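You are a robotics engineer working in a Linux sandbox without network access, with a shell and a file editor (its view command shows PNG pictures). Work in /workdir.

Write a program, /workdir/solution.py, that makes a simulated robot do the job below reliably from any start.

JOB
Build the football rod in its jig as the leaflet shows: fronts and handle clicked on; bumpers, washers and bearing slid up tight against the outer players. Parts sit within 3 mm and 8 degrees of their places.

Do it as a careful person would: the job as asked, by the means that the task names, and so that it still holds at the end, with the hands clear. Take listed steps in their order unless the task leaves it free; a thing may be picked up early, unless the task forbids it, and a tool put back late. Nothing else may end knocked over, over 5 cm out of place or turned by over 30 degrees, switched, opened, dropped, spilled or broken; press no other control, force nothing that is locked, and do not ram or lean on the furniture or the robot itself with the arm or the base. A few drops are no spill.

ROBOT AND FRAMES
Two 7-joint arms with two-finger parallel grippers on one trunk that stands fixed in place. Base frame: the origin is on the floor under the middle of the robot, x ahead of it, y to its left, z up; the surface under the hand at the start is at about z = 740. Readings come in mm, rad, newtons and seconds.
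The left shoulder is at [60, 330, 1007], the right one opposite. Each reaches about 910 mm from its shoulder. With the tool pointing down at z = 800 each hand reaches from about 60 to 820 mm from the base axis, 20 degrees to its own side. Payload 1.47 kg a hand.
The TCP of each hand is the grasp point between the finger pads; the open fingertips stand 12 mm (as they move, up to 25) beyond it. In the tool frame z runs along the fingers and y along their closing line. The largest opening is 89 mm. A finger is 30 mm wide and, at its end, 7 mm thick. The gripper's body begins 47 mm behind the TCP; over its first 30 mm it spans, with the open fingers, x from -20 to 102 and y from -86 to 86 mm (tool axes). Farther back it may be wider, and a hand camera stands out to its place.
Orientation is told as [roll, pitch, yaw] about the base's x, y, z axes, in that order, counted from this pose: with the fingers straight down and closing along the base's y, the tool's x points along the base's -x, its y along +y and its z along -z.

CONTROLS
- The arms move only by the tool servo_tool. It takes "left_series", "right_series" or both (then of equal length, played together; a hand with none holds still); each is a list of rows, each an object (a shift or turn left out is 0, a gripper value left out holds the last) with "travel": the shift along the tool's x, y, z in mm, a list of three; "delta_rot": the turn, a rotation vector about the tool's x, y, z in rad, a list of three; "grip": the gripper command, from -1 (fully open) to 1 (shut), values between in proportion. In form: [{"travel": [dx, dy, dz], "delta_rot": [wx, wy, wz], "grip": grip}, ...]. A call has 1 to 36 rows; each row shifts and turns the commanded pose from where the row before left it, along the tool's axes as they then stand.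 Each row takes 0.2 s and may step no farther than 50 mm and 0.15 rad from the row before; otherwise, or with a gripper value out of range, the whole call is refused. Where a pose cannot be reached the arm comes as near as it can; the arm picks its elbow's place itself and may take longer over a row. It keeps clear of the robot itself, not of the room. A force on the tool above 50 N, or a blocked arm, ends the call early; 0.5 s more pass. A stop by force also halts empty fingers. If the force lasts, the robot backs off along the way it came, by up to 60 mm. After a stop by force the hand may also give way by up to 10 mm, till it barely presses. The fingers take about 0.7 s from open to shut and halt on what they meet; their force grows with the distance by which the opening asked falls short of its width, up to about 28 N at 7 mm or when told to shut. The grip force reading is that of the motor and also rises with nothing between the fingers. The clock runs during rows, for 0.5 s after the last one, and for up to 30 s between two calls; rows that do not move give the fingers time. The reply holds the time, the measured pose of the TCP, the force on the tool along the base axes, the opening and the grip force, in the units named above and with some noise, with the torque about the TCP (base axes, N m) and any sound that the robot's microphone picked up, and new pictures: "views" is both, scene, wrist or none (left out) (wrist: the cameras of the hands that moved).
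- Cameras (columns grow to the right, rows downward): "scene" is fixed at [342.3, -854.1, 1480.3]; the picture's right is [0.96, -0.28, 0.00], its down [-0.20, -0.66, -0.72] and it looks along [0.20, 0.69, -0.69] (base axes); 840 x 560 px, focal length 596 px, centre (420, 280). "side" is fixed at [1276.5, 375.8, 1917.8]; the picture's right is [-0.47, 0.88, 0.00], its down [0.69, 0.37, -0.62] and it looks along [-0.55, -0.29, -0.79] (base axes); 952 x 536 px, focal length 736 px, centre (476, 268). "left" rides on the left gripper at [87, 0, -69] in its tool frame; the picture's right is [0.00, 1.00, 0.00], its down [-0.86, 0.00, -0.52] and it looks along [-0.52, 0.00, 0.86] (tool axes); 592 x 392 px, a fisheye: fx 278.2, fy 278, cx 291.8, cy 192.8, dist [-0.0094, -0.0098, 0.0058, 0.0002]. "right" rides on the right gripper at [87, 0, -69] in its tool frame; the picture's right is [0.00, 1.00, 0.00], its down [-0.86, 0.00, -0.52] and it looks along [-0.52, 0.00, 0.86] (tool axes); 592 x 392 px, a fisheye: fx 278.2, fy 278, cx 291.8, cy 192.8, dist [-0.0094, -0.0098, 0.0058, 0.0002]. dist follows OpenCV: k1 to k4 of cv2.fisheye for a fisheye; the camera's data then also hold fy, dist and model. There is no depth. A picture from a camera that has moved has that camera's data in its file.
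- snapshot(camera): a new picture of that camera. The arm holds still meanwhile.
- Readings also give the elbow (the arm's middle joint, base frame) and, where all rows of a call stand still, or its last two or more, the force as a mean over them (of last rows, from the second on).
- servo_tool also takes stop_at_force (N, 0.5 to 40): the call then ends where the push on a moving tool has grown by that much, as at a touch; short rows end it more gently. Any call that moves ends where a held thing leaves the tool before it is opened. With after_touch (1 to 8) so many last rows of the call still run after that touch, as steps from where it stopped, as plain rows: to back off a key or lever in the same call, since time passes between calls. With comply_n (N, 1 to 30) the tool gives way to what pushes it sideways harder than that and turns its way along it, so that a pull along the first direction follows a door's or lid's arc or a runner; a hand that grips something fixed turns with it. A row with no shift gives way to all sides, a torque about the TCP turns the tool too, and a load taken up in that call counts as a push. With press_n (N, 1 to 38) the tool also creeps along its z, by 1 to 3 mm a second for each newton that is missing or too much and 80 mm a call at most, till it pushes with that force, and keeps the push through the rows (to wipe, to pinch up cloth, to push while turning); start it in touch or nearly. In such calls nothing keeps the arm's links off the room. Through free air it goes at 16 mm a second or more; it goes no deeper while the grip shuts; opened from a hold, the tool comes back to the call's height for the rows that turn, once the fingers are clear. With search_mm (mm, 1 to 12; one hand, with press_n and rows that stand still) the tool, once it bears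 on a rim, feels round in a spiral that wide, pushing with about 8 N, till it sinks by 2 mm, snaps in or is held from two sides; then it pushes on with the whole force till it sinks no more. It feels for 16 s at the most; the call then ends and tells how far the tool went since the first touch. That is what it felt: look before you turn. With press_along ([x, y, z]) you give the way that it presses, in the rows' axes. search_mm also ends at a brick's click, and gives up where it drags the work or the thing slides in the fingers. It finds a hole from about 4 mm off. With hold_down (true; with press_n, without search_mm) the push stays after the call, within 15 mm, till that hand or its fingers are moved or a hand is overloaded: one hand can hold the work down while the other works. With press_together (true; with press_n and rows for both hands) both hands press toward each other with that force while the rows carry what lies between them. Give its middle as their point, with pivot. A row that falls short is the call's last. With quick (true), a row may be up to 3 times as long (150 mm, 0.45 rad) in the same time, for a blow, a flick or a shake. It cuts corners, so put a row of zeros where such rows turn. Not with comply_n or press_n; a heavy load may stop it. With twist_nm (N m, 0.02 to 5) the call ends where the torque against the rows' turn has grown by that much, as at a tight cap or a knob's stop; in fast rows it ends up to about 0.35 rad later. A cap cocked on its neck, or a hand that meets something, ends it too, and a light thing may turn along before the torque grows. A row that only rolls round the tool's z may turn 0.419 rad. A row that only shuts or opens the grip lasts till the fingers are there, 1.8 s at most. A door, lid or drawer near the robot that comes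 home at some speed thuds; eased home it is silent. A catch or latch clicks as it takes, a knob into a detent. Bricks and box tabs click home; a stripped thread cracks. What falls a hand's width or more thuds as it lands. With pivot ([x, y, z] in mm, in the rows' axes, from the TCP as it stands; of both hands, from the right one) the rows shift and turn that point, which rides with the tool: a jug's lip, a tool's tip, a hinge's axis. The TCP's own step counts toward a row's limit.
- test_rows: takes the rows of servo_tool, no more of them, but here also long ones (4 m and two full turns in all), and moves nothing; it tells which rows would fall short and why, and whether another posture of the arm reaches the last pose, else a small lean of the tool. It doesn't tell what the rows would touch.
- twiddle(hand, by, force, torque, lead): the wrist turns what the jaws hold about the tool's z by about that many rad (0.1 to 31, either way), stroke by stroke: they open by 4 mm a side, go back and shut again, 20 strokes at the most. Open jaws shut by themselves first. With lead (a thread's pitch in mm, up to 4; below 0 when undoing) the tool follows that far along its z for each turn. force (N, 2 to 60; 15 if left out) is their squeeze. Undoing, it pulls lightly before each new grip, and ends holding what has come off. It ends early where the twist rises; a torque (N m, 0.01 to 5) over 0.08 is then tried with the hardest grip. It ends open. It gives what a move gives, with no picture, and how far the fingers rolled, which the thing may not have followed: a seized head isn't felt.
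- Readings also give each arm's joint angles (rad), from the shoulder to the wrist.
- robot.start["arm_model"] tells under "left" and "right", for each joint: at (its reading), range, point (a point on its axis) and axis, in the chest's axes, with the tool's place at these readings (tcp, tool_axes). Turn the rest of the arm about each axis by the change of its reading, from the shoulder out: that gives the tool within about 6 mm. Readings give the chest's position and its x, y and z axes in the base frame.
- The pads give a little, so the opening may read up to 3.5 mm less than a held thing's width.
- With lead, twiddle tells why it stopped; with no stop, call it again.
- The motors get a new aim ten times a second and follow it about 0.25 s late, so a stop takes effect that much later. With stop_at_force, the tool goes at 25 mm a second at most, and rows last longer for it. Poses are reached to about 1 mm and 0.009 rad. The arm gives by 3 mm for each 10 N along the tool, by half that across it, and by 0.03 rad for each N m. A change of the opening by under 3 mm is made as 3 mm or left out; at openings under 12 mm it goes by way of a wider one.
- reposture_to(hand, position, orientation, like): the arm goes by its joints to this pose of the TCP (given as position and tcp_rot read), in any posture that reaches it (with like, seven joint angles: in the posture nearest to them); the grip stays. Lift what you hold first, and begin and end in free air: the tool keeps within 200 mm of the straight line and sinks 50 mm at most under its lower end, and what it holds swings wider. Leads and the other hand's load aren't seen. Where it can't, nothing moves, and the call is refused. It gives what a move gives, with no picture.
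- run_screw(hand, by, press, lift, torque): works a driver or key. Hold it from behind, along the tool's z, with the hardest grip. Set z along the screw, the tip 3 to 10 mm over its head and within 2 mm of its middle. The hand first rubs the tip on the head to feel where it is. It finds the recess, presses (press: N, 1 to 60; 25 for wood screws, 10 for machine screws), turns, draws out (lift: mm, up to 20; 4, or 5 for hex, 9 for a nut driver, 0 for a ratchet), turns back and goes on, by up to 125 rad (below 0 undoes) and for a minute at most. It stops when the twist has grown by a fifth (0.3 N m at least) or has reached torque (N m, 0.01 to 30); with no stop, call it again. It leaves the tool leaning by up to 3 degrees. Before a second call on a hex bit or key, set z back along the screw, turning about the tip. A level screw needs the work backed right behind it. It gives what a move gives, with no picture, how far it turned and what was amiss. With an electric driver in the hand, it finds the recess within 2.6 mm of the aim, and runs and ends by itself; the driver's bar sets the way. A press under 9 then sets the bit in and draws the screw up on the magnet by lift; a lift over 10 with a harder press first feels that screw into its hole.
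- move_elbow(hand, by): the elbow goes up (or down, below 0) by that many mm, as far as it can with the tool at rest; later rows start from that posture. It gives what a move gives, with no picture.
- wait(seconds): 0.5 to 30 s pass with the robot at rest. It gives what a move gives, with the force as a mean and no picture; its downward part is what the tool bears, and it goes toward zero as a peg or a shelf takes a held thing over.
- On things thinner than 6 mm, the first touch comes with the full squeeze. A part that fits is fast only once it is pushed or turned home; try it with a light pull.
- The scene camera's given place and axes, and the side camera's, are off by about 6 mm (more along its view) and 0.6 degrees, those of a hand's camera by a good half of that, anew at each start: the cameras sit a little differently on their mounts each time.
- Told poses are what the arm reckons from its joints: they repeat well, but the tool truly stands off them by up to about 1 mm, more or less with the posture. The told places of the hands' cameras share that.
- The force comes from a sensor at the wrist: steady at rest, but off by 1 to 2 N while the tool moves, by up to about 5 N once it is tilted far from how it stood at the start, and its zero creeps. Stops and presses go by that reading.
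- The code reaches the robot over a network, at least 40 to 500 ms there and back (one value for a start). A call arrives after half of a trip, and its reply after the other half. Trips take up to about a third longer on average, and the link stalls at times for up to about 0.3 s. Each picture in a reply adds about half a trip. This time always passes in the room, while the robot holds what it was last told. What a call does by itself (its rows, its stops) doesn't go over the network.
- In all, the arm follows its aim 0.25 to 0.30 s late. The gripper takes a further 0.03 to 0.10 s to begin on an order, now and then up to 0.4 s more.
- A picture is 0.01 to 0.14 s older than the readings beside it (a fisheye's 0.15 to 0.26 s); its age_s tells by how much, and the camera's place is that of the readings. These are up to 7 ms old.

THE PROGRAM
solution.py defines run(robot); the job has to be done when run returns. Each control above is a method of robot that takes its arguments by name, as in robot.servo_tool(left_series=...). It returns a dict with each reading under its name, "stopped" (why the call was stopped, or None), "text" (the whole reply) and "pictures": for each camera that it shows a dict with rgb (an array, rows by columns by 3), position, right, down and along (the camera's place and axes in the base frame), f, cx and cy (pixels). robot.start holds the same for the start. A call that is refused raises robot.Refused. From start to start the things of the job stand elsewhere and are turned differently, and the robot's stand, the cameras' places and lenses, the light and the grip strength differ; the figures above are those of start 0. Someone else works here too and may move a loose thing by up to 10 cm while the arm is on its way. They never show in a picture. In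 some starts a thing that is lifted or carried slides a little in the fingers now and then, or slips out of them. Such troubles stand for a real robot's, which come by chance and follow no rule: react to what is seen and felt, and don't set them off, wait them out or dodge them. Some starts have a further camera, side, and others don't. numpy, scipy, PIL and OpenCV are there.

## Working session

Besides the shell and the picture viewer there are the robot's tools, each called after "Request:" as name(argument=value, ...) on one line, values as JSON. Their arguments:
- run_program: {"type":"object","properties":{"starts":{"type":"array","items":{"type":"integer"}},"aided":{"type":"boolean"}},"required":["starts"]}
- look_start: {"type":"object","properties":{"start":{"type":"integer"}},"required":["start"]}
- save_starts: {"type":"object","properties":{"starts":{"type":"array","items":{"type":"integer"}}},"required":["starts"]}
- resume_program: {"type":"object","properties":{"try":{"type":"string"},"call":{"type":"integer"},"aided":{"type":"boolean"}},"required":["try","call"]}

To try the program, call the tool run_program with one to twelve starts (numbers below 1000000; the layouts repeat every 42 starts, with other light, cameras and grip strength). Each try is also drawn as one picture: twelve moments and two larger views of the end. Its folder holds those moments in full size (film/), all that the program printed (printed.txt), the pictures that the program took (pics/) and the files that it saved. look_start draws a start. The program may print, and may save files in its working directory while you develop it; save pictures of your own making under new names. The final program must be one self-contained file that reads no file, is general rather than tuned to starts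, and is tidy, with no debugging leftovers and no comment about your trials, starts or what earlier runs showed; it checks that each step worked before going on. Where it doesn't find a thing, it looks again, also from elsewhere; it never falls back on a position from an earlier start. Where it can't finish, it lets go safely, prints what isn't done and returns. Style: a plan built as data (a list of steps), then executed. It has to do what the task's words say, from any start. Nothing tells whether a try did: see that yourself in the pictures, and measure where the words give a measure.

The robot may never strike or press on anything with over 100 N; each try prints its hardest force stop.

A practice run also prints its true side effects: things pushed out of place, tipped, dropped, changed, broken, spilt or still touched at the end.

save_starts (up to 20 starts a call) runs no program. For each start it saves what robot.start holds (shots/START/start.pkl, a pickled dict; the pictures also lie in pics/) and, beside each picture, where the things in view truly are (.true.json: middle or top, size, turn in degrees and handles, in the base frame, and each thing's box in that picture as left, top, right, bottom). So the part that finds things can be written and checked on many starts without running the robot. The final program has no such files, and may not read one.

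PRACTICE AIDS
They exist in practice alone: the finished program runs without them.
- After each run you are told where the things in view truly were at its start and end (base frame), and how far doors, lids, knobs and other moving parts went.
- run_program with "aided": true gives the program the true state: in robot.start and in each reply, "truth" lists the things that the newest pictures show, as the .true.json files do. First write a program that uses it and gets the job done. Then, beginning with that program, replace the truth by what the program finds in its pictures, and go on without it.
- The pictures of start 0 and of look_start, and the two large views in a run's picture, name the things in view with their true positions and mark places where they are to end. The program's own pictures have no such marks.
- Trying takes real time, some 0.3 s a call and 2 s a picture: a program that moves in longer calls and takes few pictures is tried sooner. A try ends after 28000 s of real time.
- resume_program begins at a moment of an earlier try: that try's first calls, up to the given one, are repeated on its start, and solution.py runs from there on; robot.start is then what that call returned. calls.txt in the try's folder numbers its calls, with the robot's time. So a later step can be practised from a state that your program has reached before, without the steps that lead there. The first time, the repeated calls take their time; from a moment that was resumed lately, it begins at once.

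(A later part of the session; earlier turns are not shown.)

```bash
cd /workdir && cat src/30_hands.py src/40_bench.py
```

```text
# ---------------------------------------------------------------- the hands

OPEN = 88.8
SPAN = 636.0
WRIST = 247.0
CAMERA = np.array([87.0, 0.0, -69.0])


class Trouble(Exception):
    """A step went otherwise than planned."""


def tip_length(width):
    """How far the fingertips stand beyond the TCP at an opening."""
    return np.sqrt(55.0 ** 2 - (width / 2 - 9.0) ** 2) - 29.9


def finger_boxes(width):
    """The fingers, their links and the palm, in the tool's frame."""
    half, tip = width / 2, tip_length(width)
    parts = [((-15, 15), (half, half + 7), (tip - 10, tip)), ((-15, 15), (half, half + 12), (tip - 45, tip - 10)),
             ((-16, 16), (half - 2, half + 24), (tip - 60, tip - 45)), ((-18, 18), (0, half + 45), (tip - 105, tip - 60))]
    return np.array([box(xs, side * np.array(ys), zs) for xs, ys, zs in parts for side in (-1, 1)])


@lru_cache(64)
def gripper_boxes(width):
    body = [box((-20, 102), (-50, 50), (-77, -47)), box((-45, 110), (-52, 52), (-140, -77)), box((-60, 60), (-60, 60), (-300, -140))]
    return np.concatenate([finger_boxes(width), body])


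def tool_pose(position, yaw, lean=(0, 0, 0)):
    """Fingers down, turned by yaw and then leant by a rotation vector of the base frame."""
    return pose(position, lean) @ pose(turn=(0, 0, yaw)) @ TOOL_DOWN


def yaw_and_lean(T):
    axis = np.cross(-Z, T[:3, 2])
    lean = unit(axis) * np.arctan2(np.linalg.norm(axis), -T[2, 2])
    return yaw_of(pose(turn=-lean) @ T @ TOOL_DOWN), lean


class Hand:
    """One arm with its gripper and camera. load is the thing it holds, held that thing's pose in the tool's frame."""

    def __init__(self, rig, name):
        self.rig, self.name = rig, name
        self.side = 1 if name == "left" else -1
        self.shoulder = np.add(rig.reading["chest position"], rig.reading["arm_model"][name]["point"][0])
        self.mount, self.balance = np.eye(4), white_balance(rig.reading["pictures"][name])
        self.load, self.held = None, None
        self.aim = self.tool
        self.yaw = self.wound_yaw(self.aim)

    @property
    def tool(self):
        turn = Rotation.from_euler("xyz", self.rig.reading[self.name + "_tcp_rot"]).as_rotvec()
        return pose(self.rig.reading[self.name + "_position"], turn) @ TOOL_DOWN

    @property
    def width(self):
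        return self.rig.reading[self.name + "_width"]

    @property
    def grip_force(self):
        return self.rig.reading[self.name + "_grip_force"]

    @property
    def force(self):
        return np.array(self.rig.reading[self.name + "_wrist_force"], float)

    @property
    def twist(self):
        """How far the upper arm is rolled from the posture with the elbow up. Rows let it drift toward the joints' ends."""
        return abs(self.rig.reading[self.name + "_joint angles"][2])

    def posture(self, position, axis, yaw):
        """How far the wrist is from the shoulder (the arm spans 648 mm) and the last joint from its stop (0 to 2 pi)."""
        out = position - WRIST * axis - self.shoulder
        along = out @ axis
        aside = np.sqrt(np.maximum(np.sum(out ** 2, -1) - along ** 2, 0))
        return np.hypot(along, aside - 76), self.side * (yaw - np.arctan2(out[..., 1], out[..., 0]))

    def wound_yaw(self, T):
        """The yaw of a tool pose, counted the way round that the last joint allows."""
        yaw = yaw_and_lean(T)[0]
        return yaw - self.side * 2 * np.pi * np.floor((self.posture(T[:3, 3], T[:3, 2], yaw)[1] + 0.3) / (2 * np.pi))

    def stretch(self, T):
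        return self.posture(T[:3, 3], T[:3, 2], 0)[0]

    def reaches(self, T, span=SPAN):
        stretch, turn = self.posture(T[:3, 3], T[:3, 2], self.wound_yaw(T))
        return 130 < stretch < span and 0.12 < turn < 2 * np.pi - 0.45

    def drawn_in(self, T):
        """The tool pose, moved level toward the shoulder if it is out of reach."""
        return shifted(T, 1.2 * max(self.stretch(T) - SPAN - 4, 0) * unit((self.shoulder - T[:3, 3]) * (1, 1, 0)))

    def boxes(self, width):
        """The gripper at an opening, with its load, in the tool's frame."""
        gripper = gripper_boxes(round(width))
        return np.concatenate([gripper, self.held @ self.load.kind.boxes]) if self.load else gripper

    def line(self, start, yaw, goal, step, count=None):
        """Poses from start to goal, turning the way that the wrist allows, and the yaw at the end."""
        lean, (end_yaw, end_lean) = yaw_and_lean(start)[1], yaw_and_lean(goal)
        turn = wrap(end_yaw - yaw)
        if abs(turn) > 0.35:
            turn = self.wound_yaw(goal) - yaw
        swing = np.hypot(turn, np.linalg.norm(end_lean - lean)) + 0.4 * min(abs(turn), np.linalg.norm(end_lean - lean))
        count = count or int(max(distance(start, goal) / step, swing / 0.13)) + 1
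        poses = [tool_pose(start[:3, 3] + (goal[:3, 3] - start[:3, 3]) * s, yaw + turn * s, lean + (end_lean - lean) * s)
                 for s in np.arange(1, count + 1) / count]
        return poses, yaw + turn

    def move(self, *goals, step=45.0, width=None, **options):
        return self.rig.move({self: goals}, step, width, **options)

    def settle(self, goal, tolerance=0.5):
        return self.rig.settle({self: goal}, tolerance)

    def swing(self, goal):
        """Goes by the joints to a pose high in the air with the fingers down, and ends with the elbow up."""
        robot, out, yaw = self.rig.robot, goal[:3, 3] - self.shoulder, self.wound_yaw(goal)
        like = [-self.side * np.arctan2(out[1], out[0]), 0, 0, 2, 0, 1.2, self.posture(goal[:3, 3], -Z, yaw)[1] - np.pi]
        with suppress(robot.Refused):
            self.rig.reading.update(robot.reposture_to(hand=self.name, position=goal[:3, 3].tolist(),
                                                       orientation=[0, 0, float(wrap(yaw))], like=[float(a) for a in like]))
            self.aim, self.yaw = self.tool, self.wound_yaw(self.tool)

    def grip(self, width):
        self.rig.grip([self], width)
        return self.width

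    def view(self, picture):
        return View(picture, self.balance, self.mount, self.tool @ finger_boxes(self.width))

    def look(self):
        time.sleep(0.25)  # a picture is that much older than its readings
        self.rig.reading.update(self.rig.robot.snapshot(camera=self.name))
        return self.view(self.rig.reading["pictures"][self.name])


class Rig:
    """The robot with its latest readings."""

    def __init__(self, robot):
        self.robot, self.reading = robot, dict(robot.start)
        self.left, self.right = Hand(self, "left"), Hand(self, "right")
        self.hands = (self.left, self.right)
        self.snapped = False

    def send(self, series, **options):
        reply = self.robot.servo_tool(**{hand.name + "_series": rows for hand, rows in series.items()}, **options)
        self.reading.update(reply)
        self.snapped |= any(line.startswith("heard") and "snap" in line for line in reply["text"].splitlines())
        for hand in self.hands:
            if hand.load:
                hand.load.pose = hand.tool @ hand.held
        return reply["stopped"] or ("out of reach" if "out of reach" in reply["text"] else None)

    def grip(self, hands, width):
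        self.send({hand: [{"grip": float(np.clip(1 - 2 * width / OPEN, -1, 1))}] for hand in hands})

    def move(self, goals, step=45.0, width=None, **options):
        """Moves one hand or both through their goal poses. Returns why it was stopped, or None."""
        paths = {hand: [hand.aim] for hand in goals}
        yaws = {hand: hand.yaw for hand in goals}
        for leg in zip(*goals.values()):
            count = max(len(hand.line(paths[hand][-1], yaws[hand], goal, step)[0]) for hand, goal in zip(goals, leg))
            for hand, goal in zip(goals, leg):
                poses, yaws[hand] = hand.line(paths[hand][-1], yaws[hand], goal, step, count)
                paths[hand] += poses
        length = len(next(iter(paths.values())))
        for first in range(0, length - 1, 36):
            series = {}
            for hand, path in paths.items():
                steps = [inverse(a) @ b for a, b in zip(path[first:first + 36], path[first + 1:])]
                series[hand] = [{"travel": T[:3, 3].tolist(), "delta_rot": turn_of(T).tolist()} for T in steps]
                if width is not None:
                    series[hand][0]["grip"] = float(np.clip(1 - 2 * width / OPEN, -1, 1))
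            stopped = self.send(series, **options)
            for hand, path in paths.items():
                self.track(hand, path[first:first + 37], stopped or "press_n" in options)
            if stopped:
                return stopped
        return None

    @staticmethod
    def track(hand, path, cut_short):
        """Keeps up with where the arm is commanded to be, which its readings scatter round."""
        reached = min(range(len(path)), key=lambda i: np.linalg.norm((path[i] - hand.tool) * (100, 100, 100, 1)))
        for T in path[1:reached + 1] + [hand.tool]:
            hand.yaw += wrap(yaw_and_lean(T)[0] - hand.yaw)
        off = inverse(path[-1]) @ hand.tool
        loaded = np.linalg.norm(hand.force) > 4
        share = 1.0 if cut_short or (np.linalg.norm(off[:3, 3]) > 2.5 and not loaded) else 0.0 if loaded else 0.3
        hand.aim = path[-1] @ pose(share * off[:3, 3], share * turn_of(off))

    def settle(self, goals, tolerance=0.5):
        """Moves to the goals and trims the positions until the readings agree with them."""
        stopped = self.move({hand: [goal] for hand, goal in goals.items()}, 25.0)
        for _ in range(3):
            offs = {hand: goal[:3, 3] - hand.tool[:3, 3] for hand, goal in goals.items()}
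            trims = {hand: [shifted(hand.aim, 0.6 * off)] for hand, off in offs.items() if np.linalg.norm(off) > tolerance}
            if stopped or not trims:
                break
            stopped = self.move(trims)
        return stopped


# ---------------------------------------------------------------- what is known of the table

FLAT = (4, 4, 0.3, 0.003, 0.003, 0.06)
FREE = (8, 8, 8, 0.25, 0.25, 0.25)


class Thing:
    """A thing with its pose, which is None while unknown. It is loose until it is built in."""

    def __init__(self, kind):
        self.kind, self.pose, self.loose = kind, None, True


class Bench:
    """The things on the table and the two hands over it."""

    def __init__(self, robot):
        self.rig = Rig(robot)
        self.jig, self.rack, self.rest, self.leaflet, self.rod = (Thing(kind) for kind in (JIG, RACK, REST, LEAFLET, ROD))
        self.players = [Thing(kind) for kind in (BACK, FRONT) for _ in NESTS]
        self.fittings = [Thing(kind) for kind, _ in RACK_SEATS]
        self.parts = [*self.players, *self.fittings, self.rod]
        self.tried = []

    def hand(self, side):
        return self.rig.left if side > 0 else self.rig.right

    def loose(self, kind):
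        return [thing for thing in self.parts if thing.kind is kind and thing.loose]

    def boxes(self, *without, among=None):
        things = among or (*self.parts, self.jig, self.rack, self.rest, self.leaflet)
        return np.array([B for thing in things if thing.pose is not None and thing not in without
                         for B in thing.pose @ thing.kind.boxes]).reshape(-1, 4, 4)

    def room(self, *without):
        """The boxes that a hand must keep clear of."""
        return np.concatenate([[TABLE_BOX], self.boxes(*without)])

    def fit(self, thing, views, T, sigma, radii=(8, 5, 3, 2), frame=None):
        return fit_pose(views, thing.kind.solids, T, sigma, radii, self.boxes(thing), frame)

    def drift(self, view):
        """How the jig in this picture stands off its known pose: the error of the arm in this posture."""
        fit = self.fit(self.jig, [view], self.jig.pose, (1.5, 1.5, 0.5, 0, 0, 0.002), (5, 3, 2))
        return fit.pose @ inverse(self.jig.pose) if fit.agreement > 0.55 and fit.count > 50 else np.eye(4)

    def refit(self, thing, view):
        """Corrects the pose of a thing at rest from a close picture. False if it is not there."""
        fit = self.fit(thing, [view], thing.pose, FLAT, (14, 8, 5, 3, 2), pose(thing.pose[:3, 3]))
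        if fit.agreement > 0.45:
            thing.pose = fit.pose
        return fit.agreement > 0.45

    def taken(self, thing, T):
        """Whether another part is already known to lie at T."""
        return any(other is not thing and other.pose is not None and other.kind is thing.kind and distance(other.pose, T) < 12
                   for other in self.parts)


# ---------------------------------------------------------------- moving about

HIGH = TABLE + 240


def at_height(T, height):
    return shifted(T, max(height - T[2, 3], 0) * Z)


def high_route(bench, hand, goal, width):
    """Up, across and down, at the lowest height at which the empty hand is clear of all things."""
    start, body, room = hand.aim, hand.boxes(width), bench.room()
    for height in np.arange(min(TABLE + 125, goal[2, 3] + distance(start, goal)), TABLE + 400, 6):
        up, over = (hand.drawn_in(at_height(T, height)) for T in (start, goal))
        if all(clearance(T @ body, room, 15) >= 15 for T in [up, *hand.line(up, hand.yaw, over, 12)[0]]):
            return [T for T, beside in ((up, start), (over, goal)) if distance(T, beside) > 0.5] + [goal]
    raise Trouble("there is no free way for the hand")


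CELL = 5.0
GRID = np.moveaxis(np.mgrid[150:1000:CELL, -720:680:CELL], 0, -1)


def paint(image, points, value):
    cv2.fillConvexPoly(image, cv2.convexHull(np.round(points[:, 1::-1]).astype(np.int32)), value)


def height_map(boxes):
    """The top of what stands in or close by each cell of the grid; a half may lie anywhere."""
    tops = np.full(GRID.shape[:2], TABLE + HALF, np.float32)
    for points in sorted((box_corners([B]) for B in boxes), key=lambda points: points[:, 2].max()):
        paint(tops, (points[:, :2] - GRID[0, 0]) / CELL, max(points[:, 2].max(), TABLE + HALF))
    return cv2.dilate(tops, np.ones((5, 5)))


def carrying_map(hand, tops, poses, yaws):
    """For each cell, how high the TCP must be to take these orientations, and the cost: how far the load could fall."""
    heights = []
    for B in hand.boxes(hand.width):
        outlines, shape = [box_corners([B]) @ T[:3, :3].T for T in poses], np.zeros((141, 141), np.uint8)
        for points in outlines:
            paint(shape, points / CELL + 70, 1)
        heights.append(cv2.dilate(tops, shape) - np.min(outlines, axis=(0, 1))[2] + 5)
    heights = np.max(heights, axis=0)
    costs = 1 + (cv2.blur(heights, (7, 7)) - heights.min()) / 6 + 3 * ((GRID[..., 0] < 290) | (np.abs(GRID[..., 1]) > 540))
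    for T, yaw in zip(poses, yaws):
        stretch, turn = hand.posture(np.dstack([GRID, heights]), T[:3, 2], yaw)
        costs += 30 * (np.maximum(stretch - SPAN - 4, 0) + (np.abs(turn - 3) > 3))
    return heights.ravel(), costs.ravel()


def cheapest_ways(costs, T):
    """The cost of getting from the cell under T to every cell, and the cell that each is entered from."""
    cells = np.arange(costs.size).reshape(GRID.shape[:2])
    links = [(cells[:-1], cells[1:], 1), (cells[:, :-1], cells[:, 1:], 1),
             (cells[:-1, :-1], cells[1:, 1:], 1.41), (cells[:-1, 1:], cells[1:, :-1], 1.41)]
    graph = sum(csr_matrix((length * (costs[a] + costs[b]).ravel() / 2, (a.ravel(), b.ravel())), (costs.size,) * 2) for a, b, length in links)
    return dijkstra(graph, False, np.linalg.norm(GRID - T[:2, 3], axis=-1).argmin(), True)


def low_route(bench, hand, start, goal):
    """The way for a loaded hand: low over the table, round things rather than over them, turning where there is room."""
    tops = height_map(bench.boxes(hand.load))
    turning, end_yaw = hand.line(start, hand.yaw, goal, np.inf)
    turning = [start, *turning]
    yaws = np.linspace(hand.yaw, end_yaw, len(turning))
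    first, swing, last = (carrying_map(hand, tops, turning[part], yaws[part]) for part in (np.s_[:1], np.s_[:], np.s_[-1:]))
    (coming, back), (going, on) = cheapest_ways(first[1], start), cheapest_ways(last[1], goal)
    spot = np.argmin(1.001 * coming + going + len(turning) * swing[1])

    def stand(T, cell, height):
        return shifted(T, (*GRID.reshape(-1, 2)[cell], height) - T[:3, 3])

    def leg(T, heights, links):
        cells = [spot]
        while links[cells[-1]] >= 0:
            cells.append(links[cells[-1]])
        poses = [stand(T, cells[i], heights[cells[max(i - 3, 0):i + 4]].max()) for i in range(0, len(cells) - 2, 3)]
        return poses + [at_height(T, heights[cells[-5:]].max())]

    swung = [stand(T, spot, swing[0][spot]) for T in turning] if len(turning) > 2 else []
    path = [start]
    for T in [*leg(start, first[0], back)[::-1], *swung, *leg(goal, last[0], on)]:
        if distance(T, path[-1]) > 3 or angle_between(T, path[-1]) > 0.02:
            path.append(T)
    return path[1:] + [goal]


def park(bench, hand):
    goal = tool_pose((330, hand.side * 480, HIGH), hand.side * np.pi / 2)
    if distance(hand.tool, goal) > 20:
        go(bench, hand, goal)


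def go(bench, hand, goal, width=None):
    """Takes an empty hand to a pose. A long way is made high up by the joints, as is any with a twisted arm."""
    if distance(hand.tool, goal) > 200 or hand.twist > 0.8:
        if hand.tool[2, 3] < HIGH - 30:
            hand.move(hand.drawn_in(at_height(hand.aim, HIGH)))
        if hand.tool[2, 3] > HIGH - 90:
            hand.swing(hand.drawn_in(tool_pose((*backed(goal, WRIST)[:2, 3], HIGH), yaw_and_lean(goal)[0])))
    stopped = hand.move(*high_route(bench, hand, goal, width or hand.width), width=width)
    if distance(hand.tool, goal) > 8 or angle_between(hand.tool, goal) > 0.1:
        raise Trouble(f"the {hand.name} hand did not arrive ({stopped})")


def travel(bench, hand, goal, width=None):
    """Takes the hand to a pose, with the other one out of its way."""
    park(bench, bench.hand(-hand.side))
    go(bench, hand, goal, width)


def viewpoint(bench, hand, point, away, yaws, leans=(0, 0.3, 0.6)):
    """A free tool pose from which the camera sees the point from that far away, or None."""
    outward = np.cross(unit((point - hand.shoulder) * (1, 1, 0)), Z)
    for lean, yaw in product(leans, yaws):
        T = tool_pose(point, yaw, lean * outward) @ pose(away * np.array([0.34, 0, -0.94]) - CAMERA)
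        if hand.reaches(T) and clearance(T @ gripper_boxes(OPEN), bench.room(), 15) >= 15:
            return T
    return None


def look_at(bench, point, away, yaws=(np.pi, 0, np.pi / 2, -np.pi / 2), leans=(0, 0.3, 0.6), hands=None):
    """A picture of the point from the nearest hand that can take it."""
    for hand in hands or sorted(bench.rig.hands, key=lambda hand: np.linalg.norm(hand.tool[:3, 3] - point)):
        T = viewpoint(bench, hand, point, away, yaws, leans)
        if T is not None:
            travel(bench, hand, T, max(hand.width, 60))
            return hand.look()
    raise Trouble("no hand can look there")


# ---------------------------------------------------------------- finding things

def turns(count, T):
    return [pose(turn=(0, 0, 2 * np.pi * i / count)) @ T for i in range(count)]


def askew(most, step, height):
    return [flat_pose(0, 0, height, yaw) for yaw in np.arange(-most, most + step / 2, step)]


def stances(kind):
    """The ways a part can rest on the table over the origin, in groups that differ only by a turn."""
    if kind in (BACK, FRONT):
        ways = [(48, (0, 0, 0)), (48, np.pi * X)]
    elif kind is HANDLE:
        ways = [(48, (0, 0, 0))]
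    else:
        ways = [(24, (0, 0, 0)), (1, -np.pi / 2 * X)] + [(12, -0.9 * X)] * (kind is WASHER)
    return [turns(count, grounded(kind, pose(turn=turn))) for count, turn in ways]


def grounded(kind, T, level=TABLE):
    """The pose raised or lowered so that the part touches that level."""
    return shifted(T, (level - min(apply(T, solid.points)[:, 2].min() for solid in kind.solids if solid.colour)) * Z)


def levelled(kind, T):
    """The pose with the part's axis, or its face, turned level or upright, whichever is nearer."""
    axis = T[:3, 2] if kind in (BACK, FRONT) else T[:3, 1]
    goal = np.sign(axis[2]) * Z if abs(axis[2]) > 0.7 else unit(axis * (1, 1, 0))
    middle = box_corners(T @ kind.boxes).mean(0)
    return pose(middle, unit(np.cross(axis, goal)) * np.arccos(min(axis @ goal, 1))) @ pose(-middle) @ T


def find_jig(bench):
    """Finds the jig in the hands' pictures, from higher up if need be."""
    views = [hand.view(bench.rig.reading["pictures"][hand.name]) for hand in bench.rig.hands]
    for y in (None, 0, 200, -200):
        if y is not None:
            views = [look_at(bench, np.array([520, y, TABLE]), 400, (0, np.pi / 2, -np.pi / 2))]
        for view in views:
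            found = Scan(view, (570, 30), (140, 250), TABLE + RIM, 215).run(JIG.solids, askew(0.2, 0.025, TABLE))
            if found and found[0][0] > 0.65:
                bench.jig.pose = bench.fit(bench.jig, [view], found[0][1], (5, 5, 0, 0, 0, 0.03)).pose
                return
    raise Trouble("the jig is not to be seen")


def calibrate(bench, side):
    """Learns how a hand's camera sits on its mount from pictures of the jig."""
    hand, jig = bench.hand(side), bench.jig
    nest = apply(jig.pose, (0, side * NESTS[0], RIM))
    views = [look_at(bench, nest, 145, [side * yaw], [lean], [hand])
             for yaw, lean in ((0.3, 0), (np.pi / 2, 0), (np.pi, 0), (np.pi, 0.5))]
    start = max((bench.fit(jig, views[2:3], jig.pose @ pose((x, y, 0)), (6, 6, 3, 0, 0, 0.02), (14, 8, 5, 3))
                 for x, y in product((-7, 0, 7), repeat=2)), key=lambda fit: fit.agreement).pose
    start = shifted(start, (TABLE - start[2, 3]) * Z)
    fit = Fit(views, JIG.solids, lambda x, view: inverse(view.told @ pose(x[4:7], x[7:])) @ start @ flat_pose(*x[:4]),
              (5, 5, 1, 0.02, 4, 4, 4, 0.01, 0.01, 0.01), (24, 14, 8, 5, 3, 2))
    if fit.agreement < 0.65:
        raise Trouble("the pictures of the jig do not agree")
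    hand.mount, jig.pose = pose(fit.x[4:7], fit.x[7:]), start @ flat_pose(*fit.x[:4])


def find_rack_and_rod(bench):
    """Finds the rack with the fittings and the rod on its rest; the leaflet stands behind that."""
    jig = bench.jig.pose
    for side, away, y in ((-1, 300, -40), (1, 260, 0), (-1, 230, -90)):
        view = look_at(bench, apply(jig, (120, y, 24)), away, [0], hands=[bench.hand(side)])
        racks = Scan(view, apply(jig, (125, -45, 0)), (70, 140), TABLE + 24, 215).run(FULL_RACK, askew(0.21, 0.015, TABLE))
        rods = Scan(view, apply(jig, (205, -40, 0)), (70, 140), TABLE + 28, ROD_END).run(
            ROD_WITH_REST, askew(0.12, 0.008, TABLE + ROD_ON_REST))
        if racks[0][0] > 0.42 and rods[0][0] > 0.42:
            break
    else:
        raise Trouble("the rack and the rod are not to be seen")
    bench.rack.pose = fit_pose([view], FULL_RACK, racks[0][1], (4, 4, 0, 0, 0, 0.02), (5, 3, 2), bench.boxes()).pose
    for thing, (_, seat) in zip(bench.fittings, RACK_SEATS):
        thing.pose = bench.rack.pose @ seat
    bench.rod.pose = fit_pose([view], ROD_WITH_REST, rods[0][1], (3, 0, 0, 0, 0, 0.01), (4, 3, 2)).pose
    bench.leaflet.pose = shifted(bench.rod.pose, -ROD_ON_REST * Z)
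    find_sleeve(bench)
    bench.rest.pose = bench.leaflet.pose = shifted(bench.rod.pose, -ROD_ON_REST * Z)


def find_sleeve(bench):
    """Fixes the rod's place along its length by its black end."""
    rod = bench.rod
    sleeve = rod.pose @ pose((0, SLEEVE / 2 - ROD_END, 0))
    view = look_at(bench, sleeve[:3, 3], 220, (0, -np.pi / 2), hands=[bench.rig.right])
    found = Scan(view, sleeve[:3, 3], (30, 140), sleeve[2, 3], SLEEVE).run(SLEEVE_END, [shifted(sleeve, sleeve[:3, 3] * (-1, -1, 0))])
    for _, T in found[:4]:
        fit = best_fit([view], SLEEVE_END, [T @ pose(x * X) for x in (-5, 0, 5)], (3, 3, 0, 0, 0, 0.005), (5, 3, 2))
        along = apply(inverse(sleeve), fit.pose[:3, 3])
        if fit.agreement > 0.55 and abs(along[0]) < 8:
            rod.pose = rod.pose @ pose((0, along[1], 0))
            return
    raise Trouble("the rod's black end is not to be seen")


def spot_players(bench, view, middle, reach):
    """Notes where the halves that are not known yet lie in a picture, each right side up."""
    for _ in range(2):
        scan = Scan(view, middle, reach, TABLE + 10, 60, bench.boxes(among=bench.players))
        for score, T in scan.run(BACK.solids, turns(48, pose(TABLE * Z)), "orange"):
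            T = fit_pose([view], BACK.solids, T, FLAT, (5, 3, 2)).pose
            unknown = [thing for thing in bench.loose(FRONT if striped(view, T) else BACK) if thing.pose is None]
            if score > 0.4 and unknown and clearance(T @ BACK.boxes, bench.boxes(), 1) > -4:
                fit = bench.fit(unknown[0], [view], T, FLAT, (4, 3, 2))
                if fit.agreement > 0.5:
                    unknown[0].pose = fit.pose


def find_players(bench, kind, side):
    """Looks over one side of the table for the halves that lie there."""
    for x, y, yaw in ((520, 330, 0), (450, 280, np.pi), (640, 460, 0), (400, 480, np.pi)):
        if all(thing.pose is not None for thing in bench.loose(kind)):
            return
        view = look_at(bench, np.array([x, side * y, TABLE]), 340, [yaw, side * np.pi / 2], hands=[bench.hand(side)])
        spot_players(bench, view, (580, side * 340), (320, 280))


def examine(bench, thing, guess):
    """Looks closely from two sides at what may be the thing, in any pose near the guess. True if it is."""
    kind, point = thing.kind, guess[:3, 3]
    try:
        views = [look_at(bench, point, 170, yaws) for yaws in ((np.pi, 0, 0.8, -0.8), (np.pi / 2, -np.pi / 2, 2.4, -2.4))]
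    except Trouble:
        return False
    starts, room = [guess], bench.room(thing)
    near_jig = clearance(guess @ kind.boxes, bench.boxes(among=[bench.jig]), 70) < 70
    for rise, view in product((0, PLATE, 30, BED + 8) if near_jig else (0,), views):
        scan = Scan(view, point, (35, 35), TABLE + rise + 12, 60, bench.boxes(thing, among=bench.parts) if not rise else ())
        starts += [T for group in stances(kind) for _, T in scan.run(kind.solids, [shifted(T, rise * Z) for T in group])]
    if kind is HANDLE:
        starts += [T @ pose(turn=np.pi * Z) for T in starts]
    fits = [bench.fit(thing, views, T, FREE, (12, 8, 5, 3, 2, 2)) for T in starts]
    fits = [fit for fit in fits if fit.count > 40 and abs(clearance(fit.pose @ kind.boxes, room, 7)) < 7 and not bench.taken(thing, fit.pose)]
    best = max(fits, key=lambda fit: fit.agreement, default=None)
    if best is None or best.agreement < 0.55:
        return False
    thing.pose, flat = best.pose, levelled(kind, best.pose)
    for level in (TABLE, TABLE + PLATE):
        T = grounded(kind, flat, level)
        if distance(T, flat) < 4 and angle_between(T, best.pose) < 0.2:
            fit = bench.fit(thing, views, T, FLAT, (4, 3, 2), pose(T[:3, 3]))
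            if fit.agreement > best.agreement - 0.06:
                thing.pose = fit.pose
    return True


def search(bench, thing, near):
    """Looks for a part, first round the point and then over the whole table."""
    thing.pose = None
    places = sorted(product((330, 520, 720), (-480, -240, 0, 240, 480)), key=lambda place: np.linalg.norm(place - near[:2]))
    tried = []
    for (x, y), yaws in [(near[:2], (np.pi, 0.8, -0.8)), *((place, (0, np.pi / 2, -np.pi / 2, np.pi)) for place in (near[:2], *places))]:
        try:
            view = look_at(bench, np.array([x, y, TABLE]), 260, yaws)
        except Trouble:
            continue
        scan = Scan(view, (x, y), (170, 170), TABLE + 12, 60, bench.boxes(among=bench.parts))
        colour = "orange" if thing in bench.players else None
        for score, T in scan.run(thing.kind.solids, sum(stances(thing.kind), []), colour)[:2]:
            if score > 0.4 and all(distance(T, other) > 20 for other in tried):
                tried.append(T)
                if examine(bench, thing, T):
                    return
    raise Trouble(f"a {thing.kind.name} is nowhere to be seen")


def look_round(bench, point):
    """Sees whether the loose parts near a point still lie where they were, and looks for those that do not."""
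    for thing in [*bench.players, *bench.fittings]:
        if thing.loose and thing.pose is not None and np.linalg.norm(thing.pose[:3, 3] - point) < 170:
            if not bench.refit(thing, look_at(bench, thing.pose[:3, 3], 180)):
                search(bench, thing, thing.pose[:3, 3])
```

```bash
cd /workdir && cat src/50_grasps.py
```

```text
# ---------------------------------------------------------------- taking hold

HOVER = 45.0
UPSIDE_DOWN = pose(HALF * Z, np.pi * X)
Grasp = namedtuple("Grasp", "cost tool width")
Plan = namedtuple("Plan", "cost hand thing stance grasp opening")


def pad_pose(tip, yaw, lean, width):
    """The tool pose that puts the middle of the fingertips at tip when they are that far apart."""
    return backed(tool_pose(tip, yaw, lean), tip_length(width))


def top_grasps(kind):
    """Holds across a half from its top, each where enough of the pads bears on its widest piece."""
    flanks = [(34.0, corners(np.r_[-7:6, 22:31], [0], np.arange(3, 12.0))), (26.0, corners(range(-27, -10), [0], range(4, 11))),
              (23.6, corners(range(45, 52), [0], range(2, 6) if kind is FRONT else range(9, 13))),
              (22.0, corners(range(-58, -48), [0], range(3, 12)))]
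    for at, yaw, lean, high in product(range(-64, 56, 2), (np.pi, 0), (0, -0.25, 0.25, -0.5, 0.5, -1.1, 1.1), (2, 5)):
        tip = (at, 0, high + 15 * abs(np.sin(lean)))
        for width, flank in flanks:
            x, _, z = apply(inverse(tool_pose(tip, yaw, lean * Y)), flank).T
            if np.any((np.abs(x) < 18) & (z < 2)):
                touch = flank[(np.abs(x) < 14.5) & (z < 0)]
                if len(touch) >= 25:
                    cost = 0.02 * abs(touch[:, 0].mean() - 2) + 15 / len(touch) + 2 * abs(lean) + 0.4 * (yaw == 0) + 0.2 * (high - 2)
                    yield Grasp(cost, pad_pose(tip, yaw, lean * Y, width), width)
                break


@lru_cache(None)
def player_grasps(kind):
    """Upside down, a half has the shape of the other kind."""
    return [*top_grasps(kind), *(grasp._replace(tool=UPSIDE_DOWN @ grasp.tool) for grasp in top_grasps(FRONT if kind is BACK else BACK))]


@lru_cache(None)
def ring_grasps(kind):
    """Holds across a round part with the camera toward its leading end (+y), the wrist leaning back from that end."""
    width, grasps = 2.0 * kind.radius, []
    best_deep = {BUMPER: 7, WASHER: 5, BEARING: 8, HANDLE: 9}[kind]
    best_ahead = {BUMPER: 6, WASHER: 3, BEARING: 0, HANDLE: 0}[kind]
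    aheads = (0, -12, 12, -26, 26) if kind is HANDLE else (best_ahead, -6, -9, -12, 10)
    holds = list(product((0, -0.2, 0.2, 0.35, 0.5, 0.7, 0.9, 1.1, 1.3), (best_deep, 4, 2.5), aheads))
    if kind is WASHER:
        holds.append((1.3, 0.3, 11))
    for lean, deep, ahead in holds:
        tool = tool_pose((0, 0, 0), -np.pi / 2, lean * X) @ pose((-ahead, 0, deep - tip_length(width)))
        grasps.append(Grasp(abs(lean) + 0.15 * (best_deep - deep) + 0.04 * abs(ahead - best_ahead), tool, width))
    return grasps


def same_poses(thing):
    """The poses that a part can be said to have once it is gripped, each with the cost of a hold from its top."""
    if thing.kind in (BACK, FRONT):
        flat = levelled(thing.kind, thing.pose)
        return [(0, thing.pose)] + [(0.5, flat)] * int(0.08 < angle_between(flat, thing.pose) < 0.5)
    options = []
    for end in (1,) if thing.kind is HANDLE else (1, -1):
        axis = end * thing.pose[:3, 1]
        level = abs(axis[2]) < 0.8
        T = thing.pose.copy()
        T[:3, 0] = unit(np.cross(axis, Z if level else X))
        T[:3, 1], T[:3, 2] = axis, np.cross(T[:3, 0], axis)
        rolls = (0, -0.15, 0.15, -0.3, 0.3, -0.5, 0.5) if level else np.arange(24) * np.pi / 12
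        options += [(1.5 * abs(roll) * level, T @ pose(turn=roll * Y)) for roll in rolls]
    return options


def open_gap(T, width, room):
    """How much room the fingers have at T, on their way there and while they shut, at the best of two openings."""
    shut = clearance(T @ gripper_boxes(round(width)), room, 6)
    if shut < 0.5:
        return shut, width
    return max((min(shut, *(clearance(backed(T, by) @ gripper_boxes(round(opening)), room, 6) for by in (0, 20, HOVER))), opening)
               for opening in (width + 6, width + 14))


def plan_grasp(bench, thing, goal, hands):
    """The best hold that one of the hands can take on the thing where it lies and keep at the goal, or None.

    Holds like those tried before count as worse."""
    grasps = player_grasps(thing.kind) if thing in bench.players else ring_grasps(thing.kind)
    room, poses, best = bench.room(thing), same_poses(thing), None
    options = [(cost + grasp.cost, hand, stance, grasp) for grasp in grasps if goal[2, :3] @ grasp.tool[:3, 2] < -0.2
               for cost, stance in poses if stance[2, :3] @ grasp.tool[:3, 2] < -0.4 for hand in hands]
    for cost, hand, stance, grasp in sorted(options, key=lambda option: option[0]):
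        if best and cost >= best.cost:
            break
        pick = stance @ grasp.tool
        if hand.reaches(pick) and hand.reaches(backed(pick, HOVER), SPAN + 6) and hand.reaches(goal @ grasp.tool):
            gap, opening = open_gap(pick, grasp.width, room)
            if gap >= 0.5:
                gap = min(gap, clearance(goal @ grasp.tool @ gripper_boxes(round(grasp.width + 6)), room, 6))
            cost += 0.25 * max(2 - gap, 0) + 0.2 * (opening < grasp.width + 10) + 0.0005 * hand.stretch(pick)
            cost += 0.4 * sum(other is hand and distance(T, pick) < 8 and angle_between(T, pick) < 0.15 for other, T in bench.tried)
            if gap >= 0.5 and (not best or cost < best.cost):
                best = Plan(cost, hand, thing, stance, grasp, opening)
    return best


def free_spots(bench, thing, attitudes):
    """Poses in the given attitudes on the bare table in front of the jig, where both hands reach."""
    others, (x, y) = bench.boxes(thing), bench.jig.pose[:2, 3]
    places = [(x - back, y / 2 + aside, TABLE) for aside, back in product((0, 60, -60, 130, -130, 220, -220), (180, 240))]
    free = [place for place in places if clearance(pose(place) @ round_boxes(10, -60, 60)[:1], others, 80) > 50]
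    return [grounded(thing.kind, flat_pose(*place, yaw) @ T) for place in free[:2] for T in attitudes
            for yaw in (np.pi / 2, -np.pi / 2, 0, np.pi)]


def take(bench, plan):
    """Grips a thing as planned, after a last look at it from just above."""
    hand, thing, grasp, before = plan.hand, plan.thing, plan.grasp, plan.thing.pose
    bench.tried.append((hand, plan.stance @ grasp.tool))
    travel(bench, hand, backed(plan.stance @ grasp.tool, HOVER), plan.opening)
    if not bench.refit(thing, hand.look()):
        search(bench, thing, before[:3, 3])
    if distance(before, thing.pose) > 5 or angle_between(before, thing.pose) > 0.12:
        raise Trouble(f"the {thing.kind.name} is not where it was")
    stance = thing.pose @ inverse(before) @ plan.stance
    pick, thin = stance @ grasp.tool, np.ptp(box_corners(stance @ thing.kind.boxes)[:, 2]) < 6
    hand.settle(backed(pick, 24), 0.7)
    hand.move(backed(hand.aim, -24 - 5 * thin), step=8, stop_at_force=3 if thin else 5)
    if (pick[:3, 3] - hand.tool[:3, 3]) @ pick[:3, 2] > 2:
        hand.move(backed(hand.aim, HOVER))
        look_round(bench, pick[:3, 3])
        raise Trouble(f"the fingers met something beside the {thing.kind.name}")
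    width = hand.grip(grasp.width - 3 if thing.kind is BUMPER else 0)
    if not grasp.width - 5 < width < grasp.width + 2.5:
        let_go(hand)
        search(bench, thing, pick[:3, 3])
        raise Trouble(f"the fingers shut on {width:.0f} mm, not on the {thing.kind.name}")
    hand.load, hand.held = thing, inverse(hand.tool) @ stance
    hand.held[1, 3] = 0


def let_go(hand, rise=HOVER):
    hand.load = None
    hand.grip(min(max(hand.width, 16) + 9, OPEN))
    hand.move(backed(hand.aim, rise), step=20)


def lose_check(bench, hand, stopped):
    """Raises if the load has left the fingers, after looking for where it went."""
    thing = hand.load
    if "left the tool" in (stopped or "") or hand.width < 10:
        hand.load = None
        search(bench, thing, thing.pose[:3, 3])
        raise Trouble(f"the {thing.kind.name} slipped out of the fingers")


def way_out(bench, hand):
    """Tool poses that bring the load from under whatever is over it, to where it can be lifted."""
    room, body = bench.room(hand.load), hand.boxes(hand.width)
    start = shifted(hand.aim, 4 * Z)

    def clear(T, offsets, margin):
        return all(clearance(shifted(T, offset) @ body, room, margin + 1) > margin for offset in offsets)

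    upward = np.outer((14, 24, 34, 50), Z)
    if clear(start, upward, -1):
        return []
    for length, angle in product(range(20, 200, 15), np.arange(16) * np.pi / 8):
        end = shifted(start, length * heading(angle))
        if hand.reaches(end) and clear(end, upward, 8) and clear(start, np.outer(range(10, length, 10), heading(angle)), 1):
            return [start, end]
    return []


def carry(bench, hand, goal):
    """Carries the load, low over the things, till it is at the goal pose."""
    path = way_out(bench, hand)
    path += low_route(bench, hand, path[-1] if path else hand.aim, goal @ inverse(hand.held))
    stopped = hand.move(*path, step=18)
    lose_check(bench, hand, stopped)
    if stopped or distance(hand.tool, path[-1]) > 8:
        raise Trouble(f"the {hand.load.kind.name} could not be carried on ({stopped or 'out of reach'})")


def look_at_load(bench, hand):
    """Takes a picture and finds in it how the load sits in the fingers, where it may have slid or turned."""
    view, thing, tool = hand.look(), hand.load, hand.tool
    expected, pads = tool @ hand.held, backed(tool, -18)
    best = bench.fit(thing, [view], expected, (1.5, 0.3, 0.25, 0.003, 0.008, 0.01), (8, 5, 3, 2), pads)
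    slides = [(0, 0, 0)] if best.agreement > 0.7 else product((-7, 0, 7), (-6, 0, 6), (-0.3, 0, 0.3))
    fits = [bench.fit(thing, [view], pads @ pose((x, 0, z), turn * Y) @ inverse(pads) @ expected,
                      (4, 0.3, 4, 0.01, 0.12, 0.02), (12, 8, 5, 3, 2), pads) for x, z, turn in slides]
    slid = max(fits, key=lambda fit: fit.agreement)
    if slid.agreement > best.agreement + 0.08:
        best = slid
    lose_check(bench, hand, "left the tool" if best.agreement < 0.3 and hand.grip_force < 1.5 else None)
    if best.agreement < 0.4:
        raise Trouble(f"it is not clear how the {thing.kind.name} is held")
    thing.pose, hand.held = best.pose, inverse(tool) @ best.pose
    return view


def lower(hand, goal, above, beyond, force):
    """Lowers the load from that far above the goal till it is that far beyond or meets that force."""
    hand.settle(shifted(goal @ inverse(hand.held), above * Z), 0.7)
    return hand.move(shifted(hand.aim, -(above + beyond) * Z), step=2.5, stop_at_force=force)


def wriggle(hand, radius):
    """Takes the load once round a small circle while pressing it down lightly."""
    start = hand.tool
    circle = [shifted(start, radius * heading(angle)) for angle in np.arange(10) * np.pi / 4]
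    hand.aim = start
    return hand.move(start, start, *circle, start, press_n=4, press_along=(-start[2, :3]).tolist())


def set_down(bench, hand, goal):
    carry(bench, hand, shifted(goal, 14 * Z))
    lose_check(bench, hand, lower(hand, goal, 8, 6, 3))
    let_go(hand)


def fetch(bench, things, goal, hands):
    """Takes the handiest of the things in a hold that suits the goal, and returns the hand.

    Where there is no such hold, a thing is first brought to a better place."""
    for _ in range(4):
        if all(thing.pose is None for thing in things):
            search(bench, things[0], goal[:3, 3])
        known = [thing for thing in things if thing.pose is not None]
        known = [thing for thing in known if clearance(thing.pose @ thing.kind.boxes, goal @ thing.kind.boxes) < 5] or known
        plans = [plan for plan in (plan_grasp(bench, thing, goal, hands) for thing in known) if plan]
        if plans:
            plan = min(plans, key=lambda plan: plan.cost)
            take(bench, plan)
            return plan.hand
        if not any(relay(bench, thing) for thing in known) and not any(rake(bench, thing) for thing in known):
            break
    raise Trouble(f"no {things[0].kind.name} can be taken hold of")


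def resting_attitudes(thing):
    """How a part may be set down: level the right way up, else on end so that it tips that way, else level as it is."""
    if thing.kind in (BACK, FRONT):
        return [np.eye(4)] if thing.pose[2, 2] > 0 else [pose(turn=slope * Y) for slope in (-1.05, -1.2, 1.05)] + [UPSIDE_DOWN]
    return [np.eye(4)] if abs(thing.pose[2, 1]) < 0.8 else [pose(turn=-np.pi / 2 * X)]


def relay(bench, thing):
    """Moves a thing to the free table in front of the jig. False if no hand can take it."""
    for spot in free_spots(bench, thing, resting_attitudes(thing)):
        plan = plan_grasp(bench, thing, spot, bench.rig.hands)
        if plan and (distance(spot, thing.pose) > 20 or angle_between(spot, thing.pose) > 0.3):
            take(bench, plan)
            set_down(bench, plan.hand, spot)
            search(bench, thing, spot[:3, 3])
            return True
    return False


def rake(bench, thing):
    """Pushes a thing that is out of reach or hemmed in over the table with shut fingers. False if there is no way."""
    room, body = bench.room(thing), thing.pose @ thing.kind.boxes
    middle = box_corners(body).mean(0) * (1, 1, 0) + (TABLE + 3) * Z
    hand = min(bench.rig.hands, key=lambda hand: np.linalg.norm(middle - hand.shoulder))
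    home = np.arctan2(*(hand.shoulder - middle)[1::-1])
    for turn, lean in product(sorted(np.arange(-7, 9) * np.pi / 8, key=abs), (0, 0.3, 0.6)):
        way = heading(home + turn)
        if any(clearance(pose(d * way + Z) @ body, room, 1) < 0 for d in (10, 35, 60, 85)):
            continue
        for behind in range(20, 90, 4):
            start = pad_pose(middle - behind * way + 4 * lean * Z, home + turn + hand.side * np.pi / 2, lean * np.cross(Z, heading(home)), 0)
            if clearance(start @ gripper_boxes(0), body, 7) >= 7:
                break
        end = shifted(start, 85 * way)
        if all(hand.reaches(T) and clearance(T @ gripper_boxes(0), room, 3) > 1 for T in (backed(start, HOVER), start, end)):
            travel(bench, hand, backed(start, HOVER), 0.1)
            if not hand.move(start, step=8, stop_at_force=4):
                hand.move(end, step=8, stop_at_force=8)
            hand.move(shifted(hand.aim, HOVER * Z - 8 * way))
            search(bench, thing, middle + 70 * way)
            return True
    return False
```

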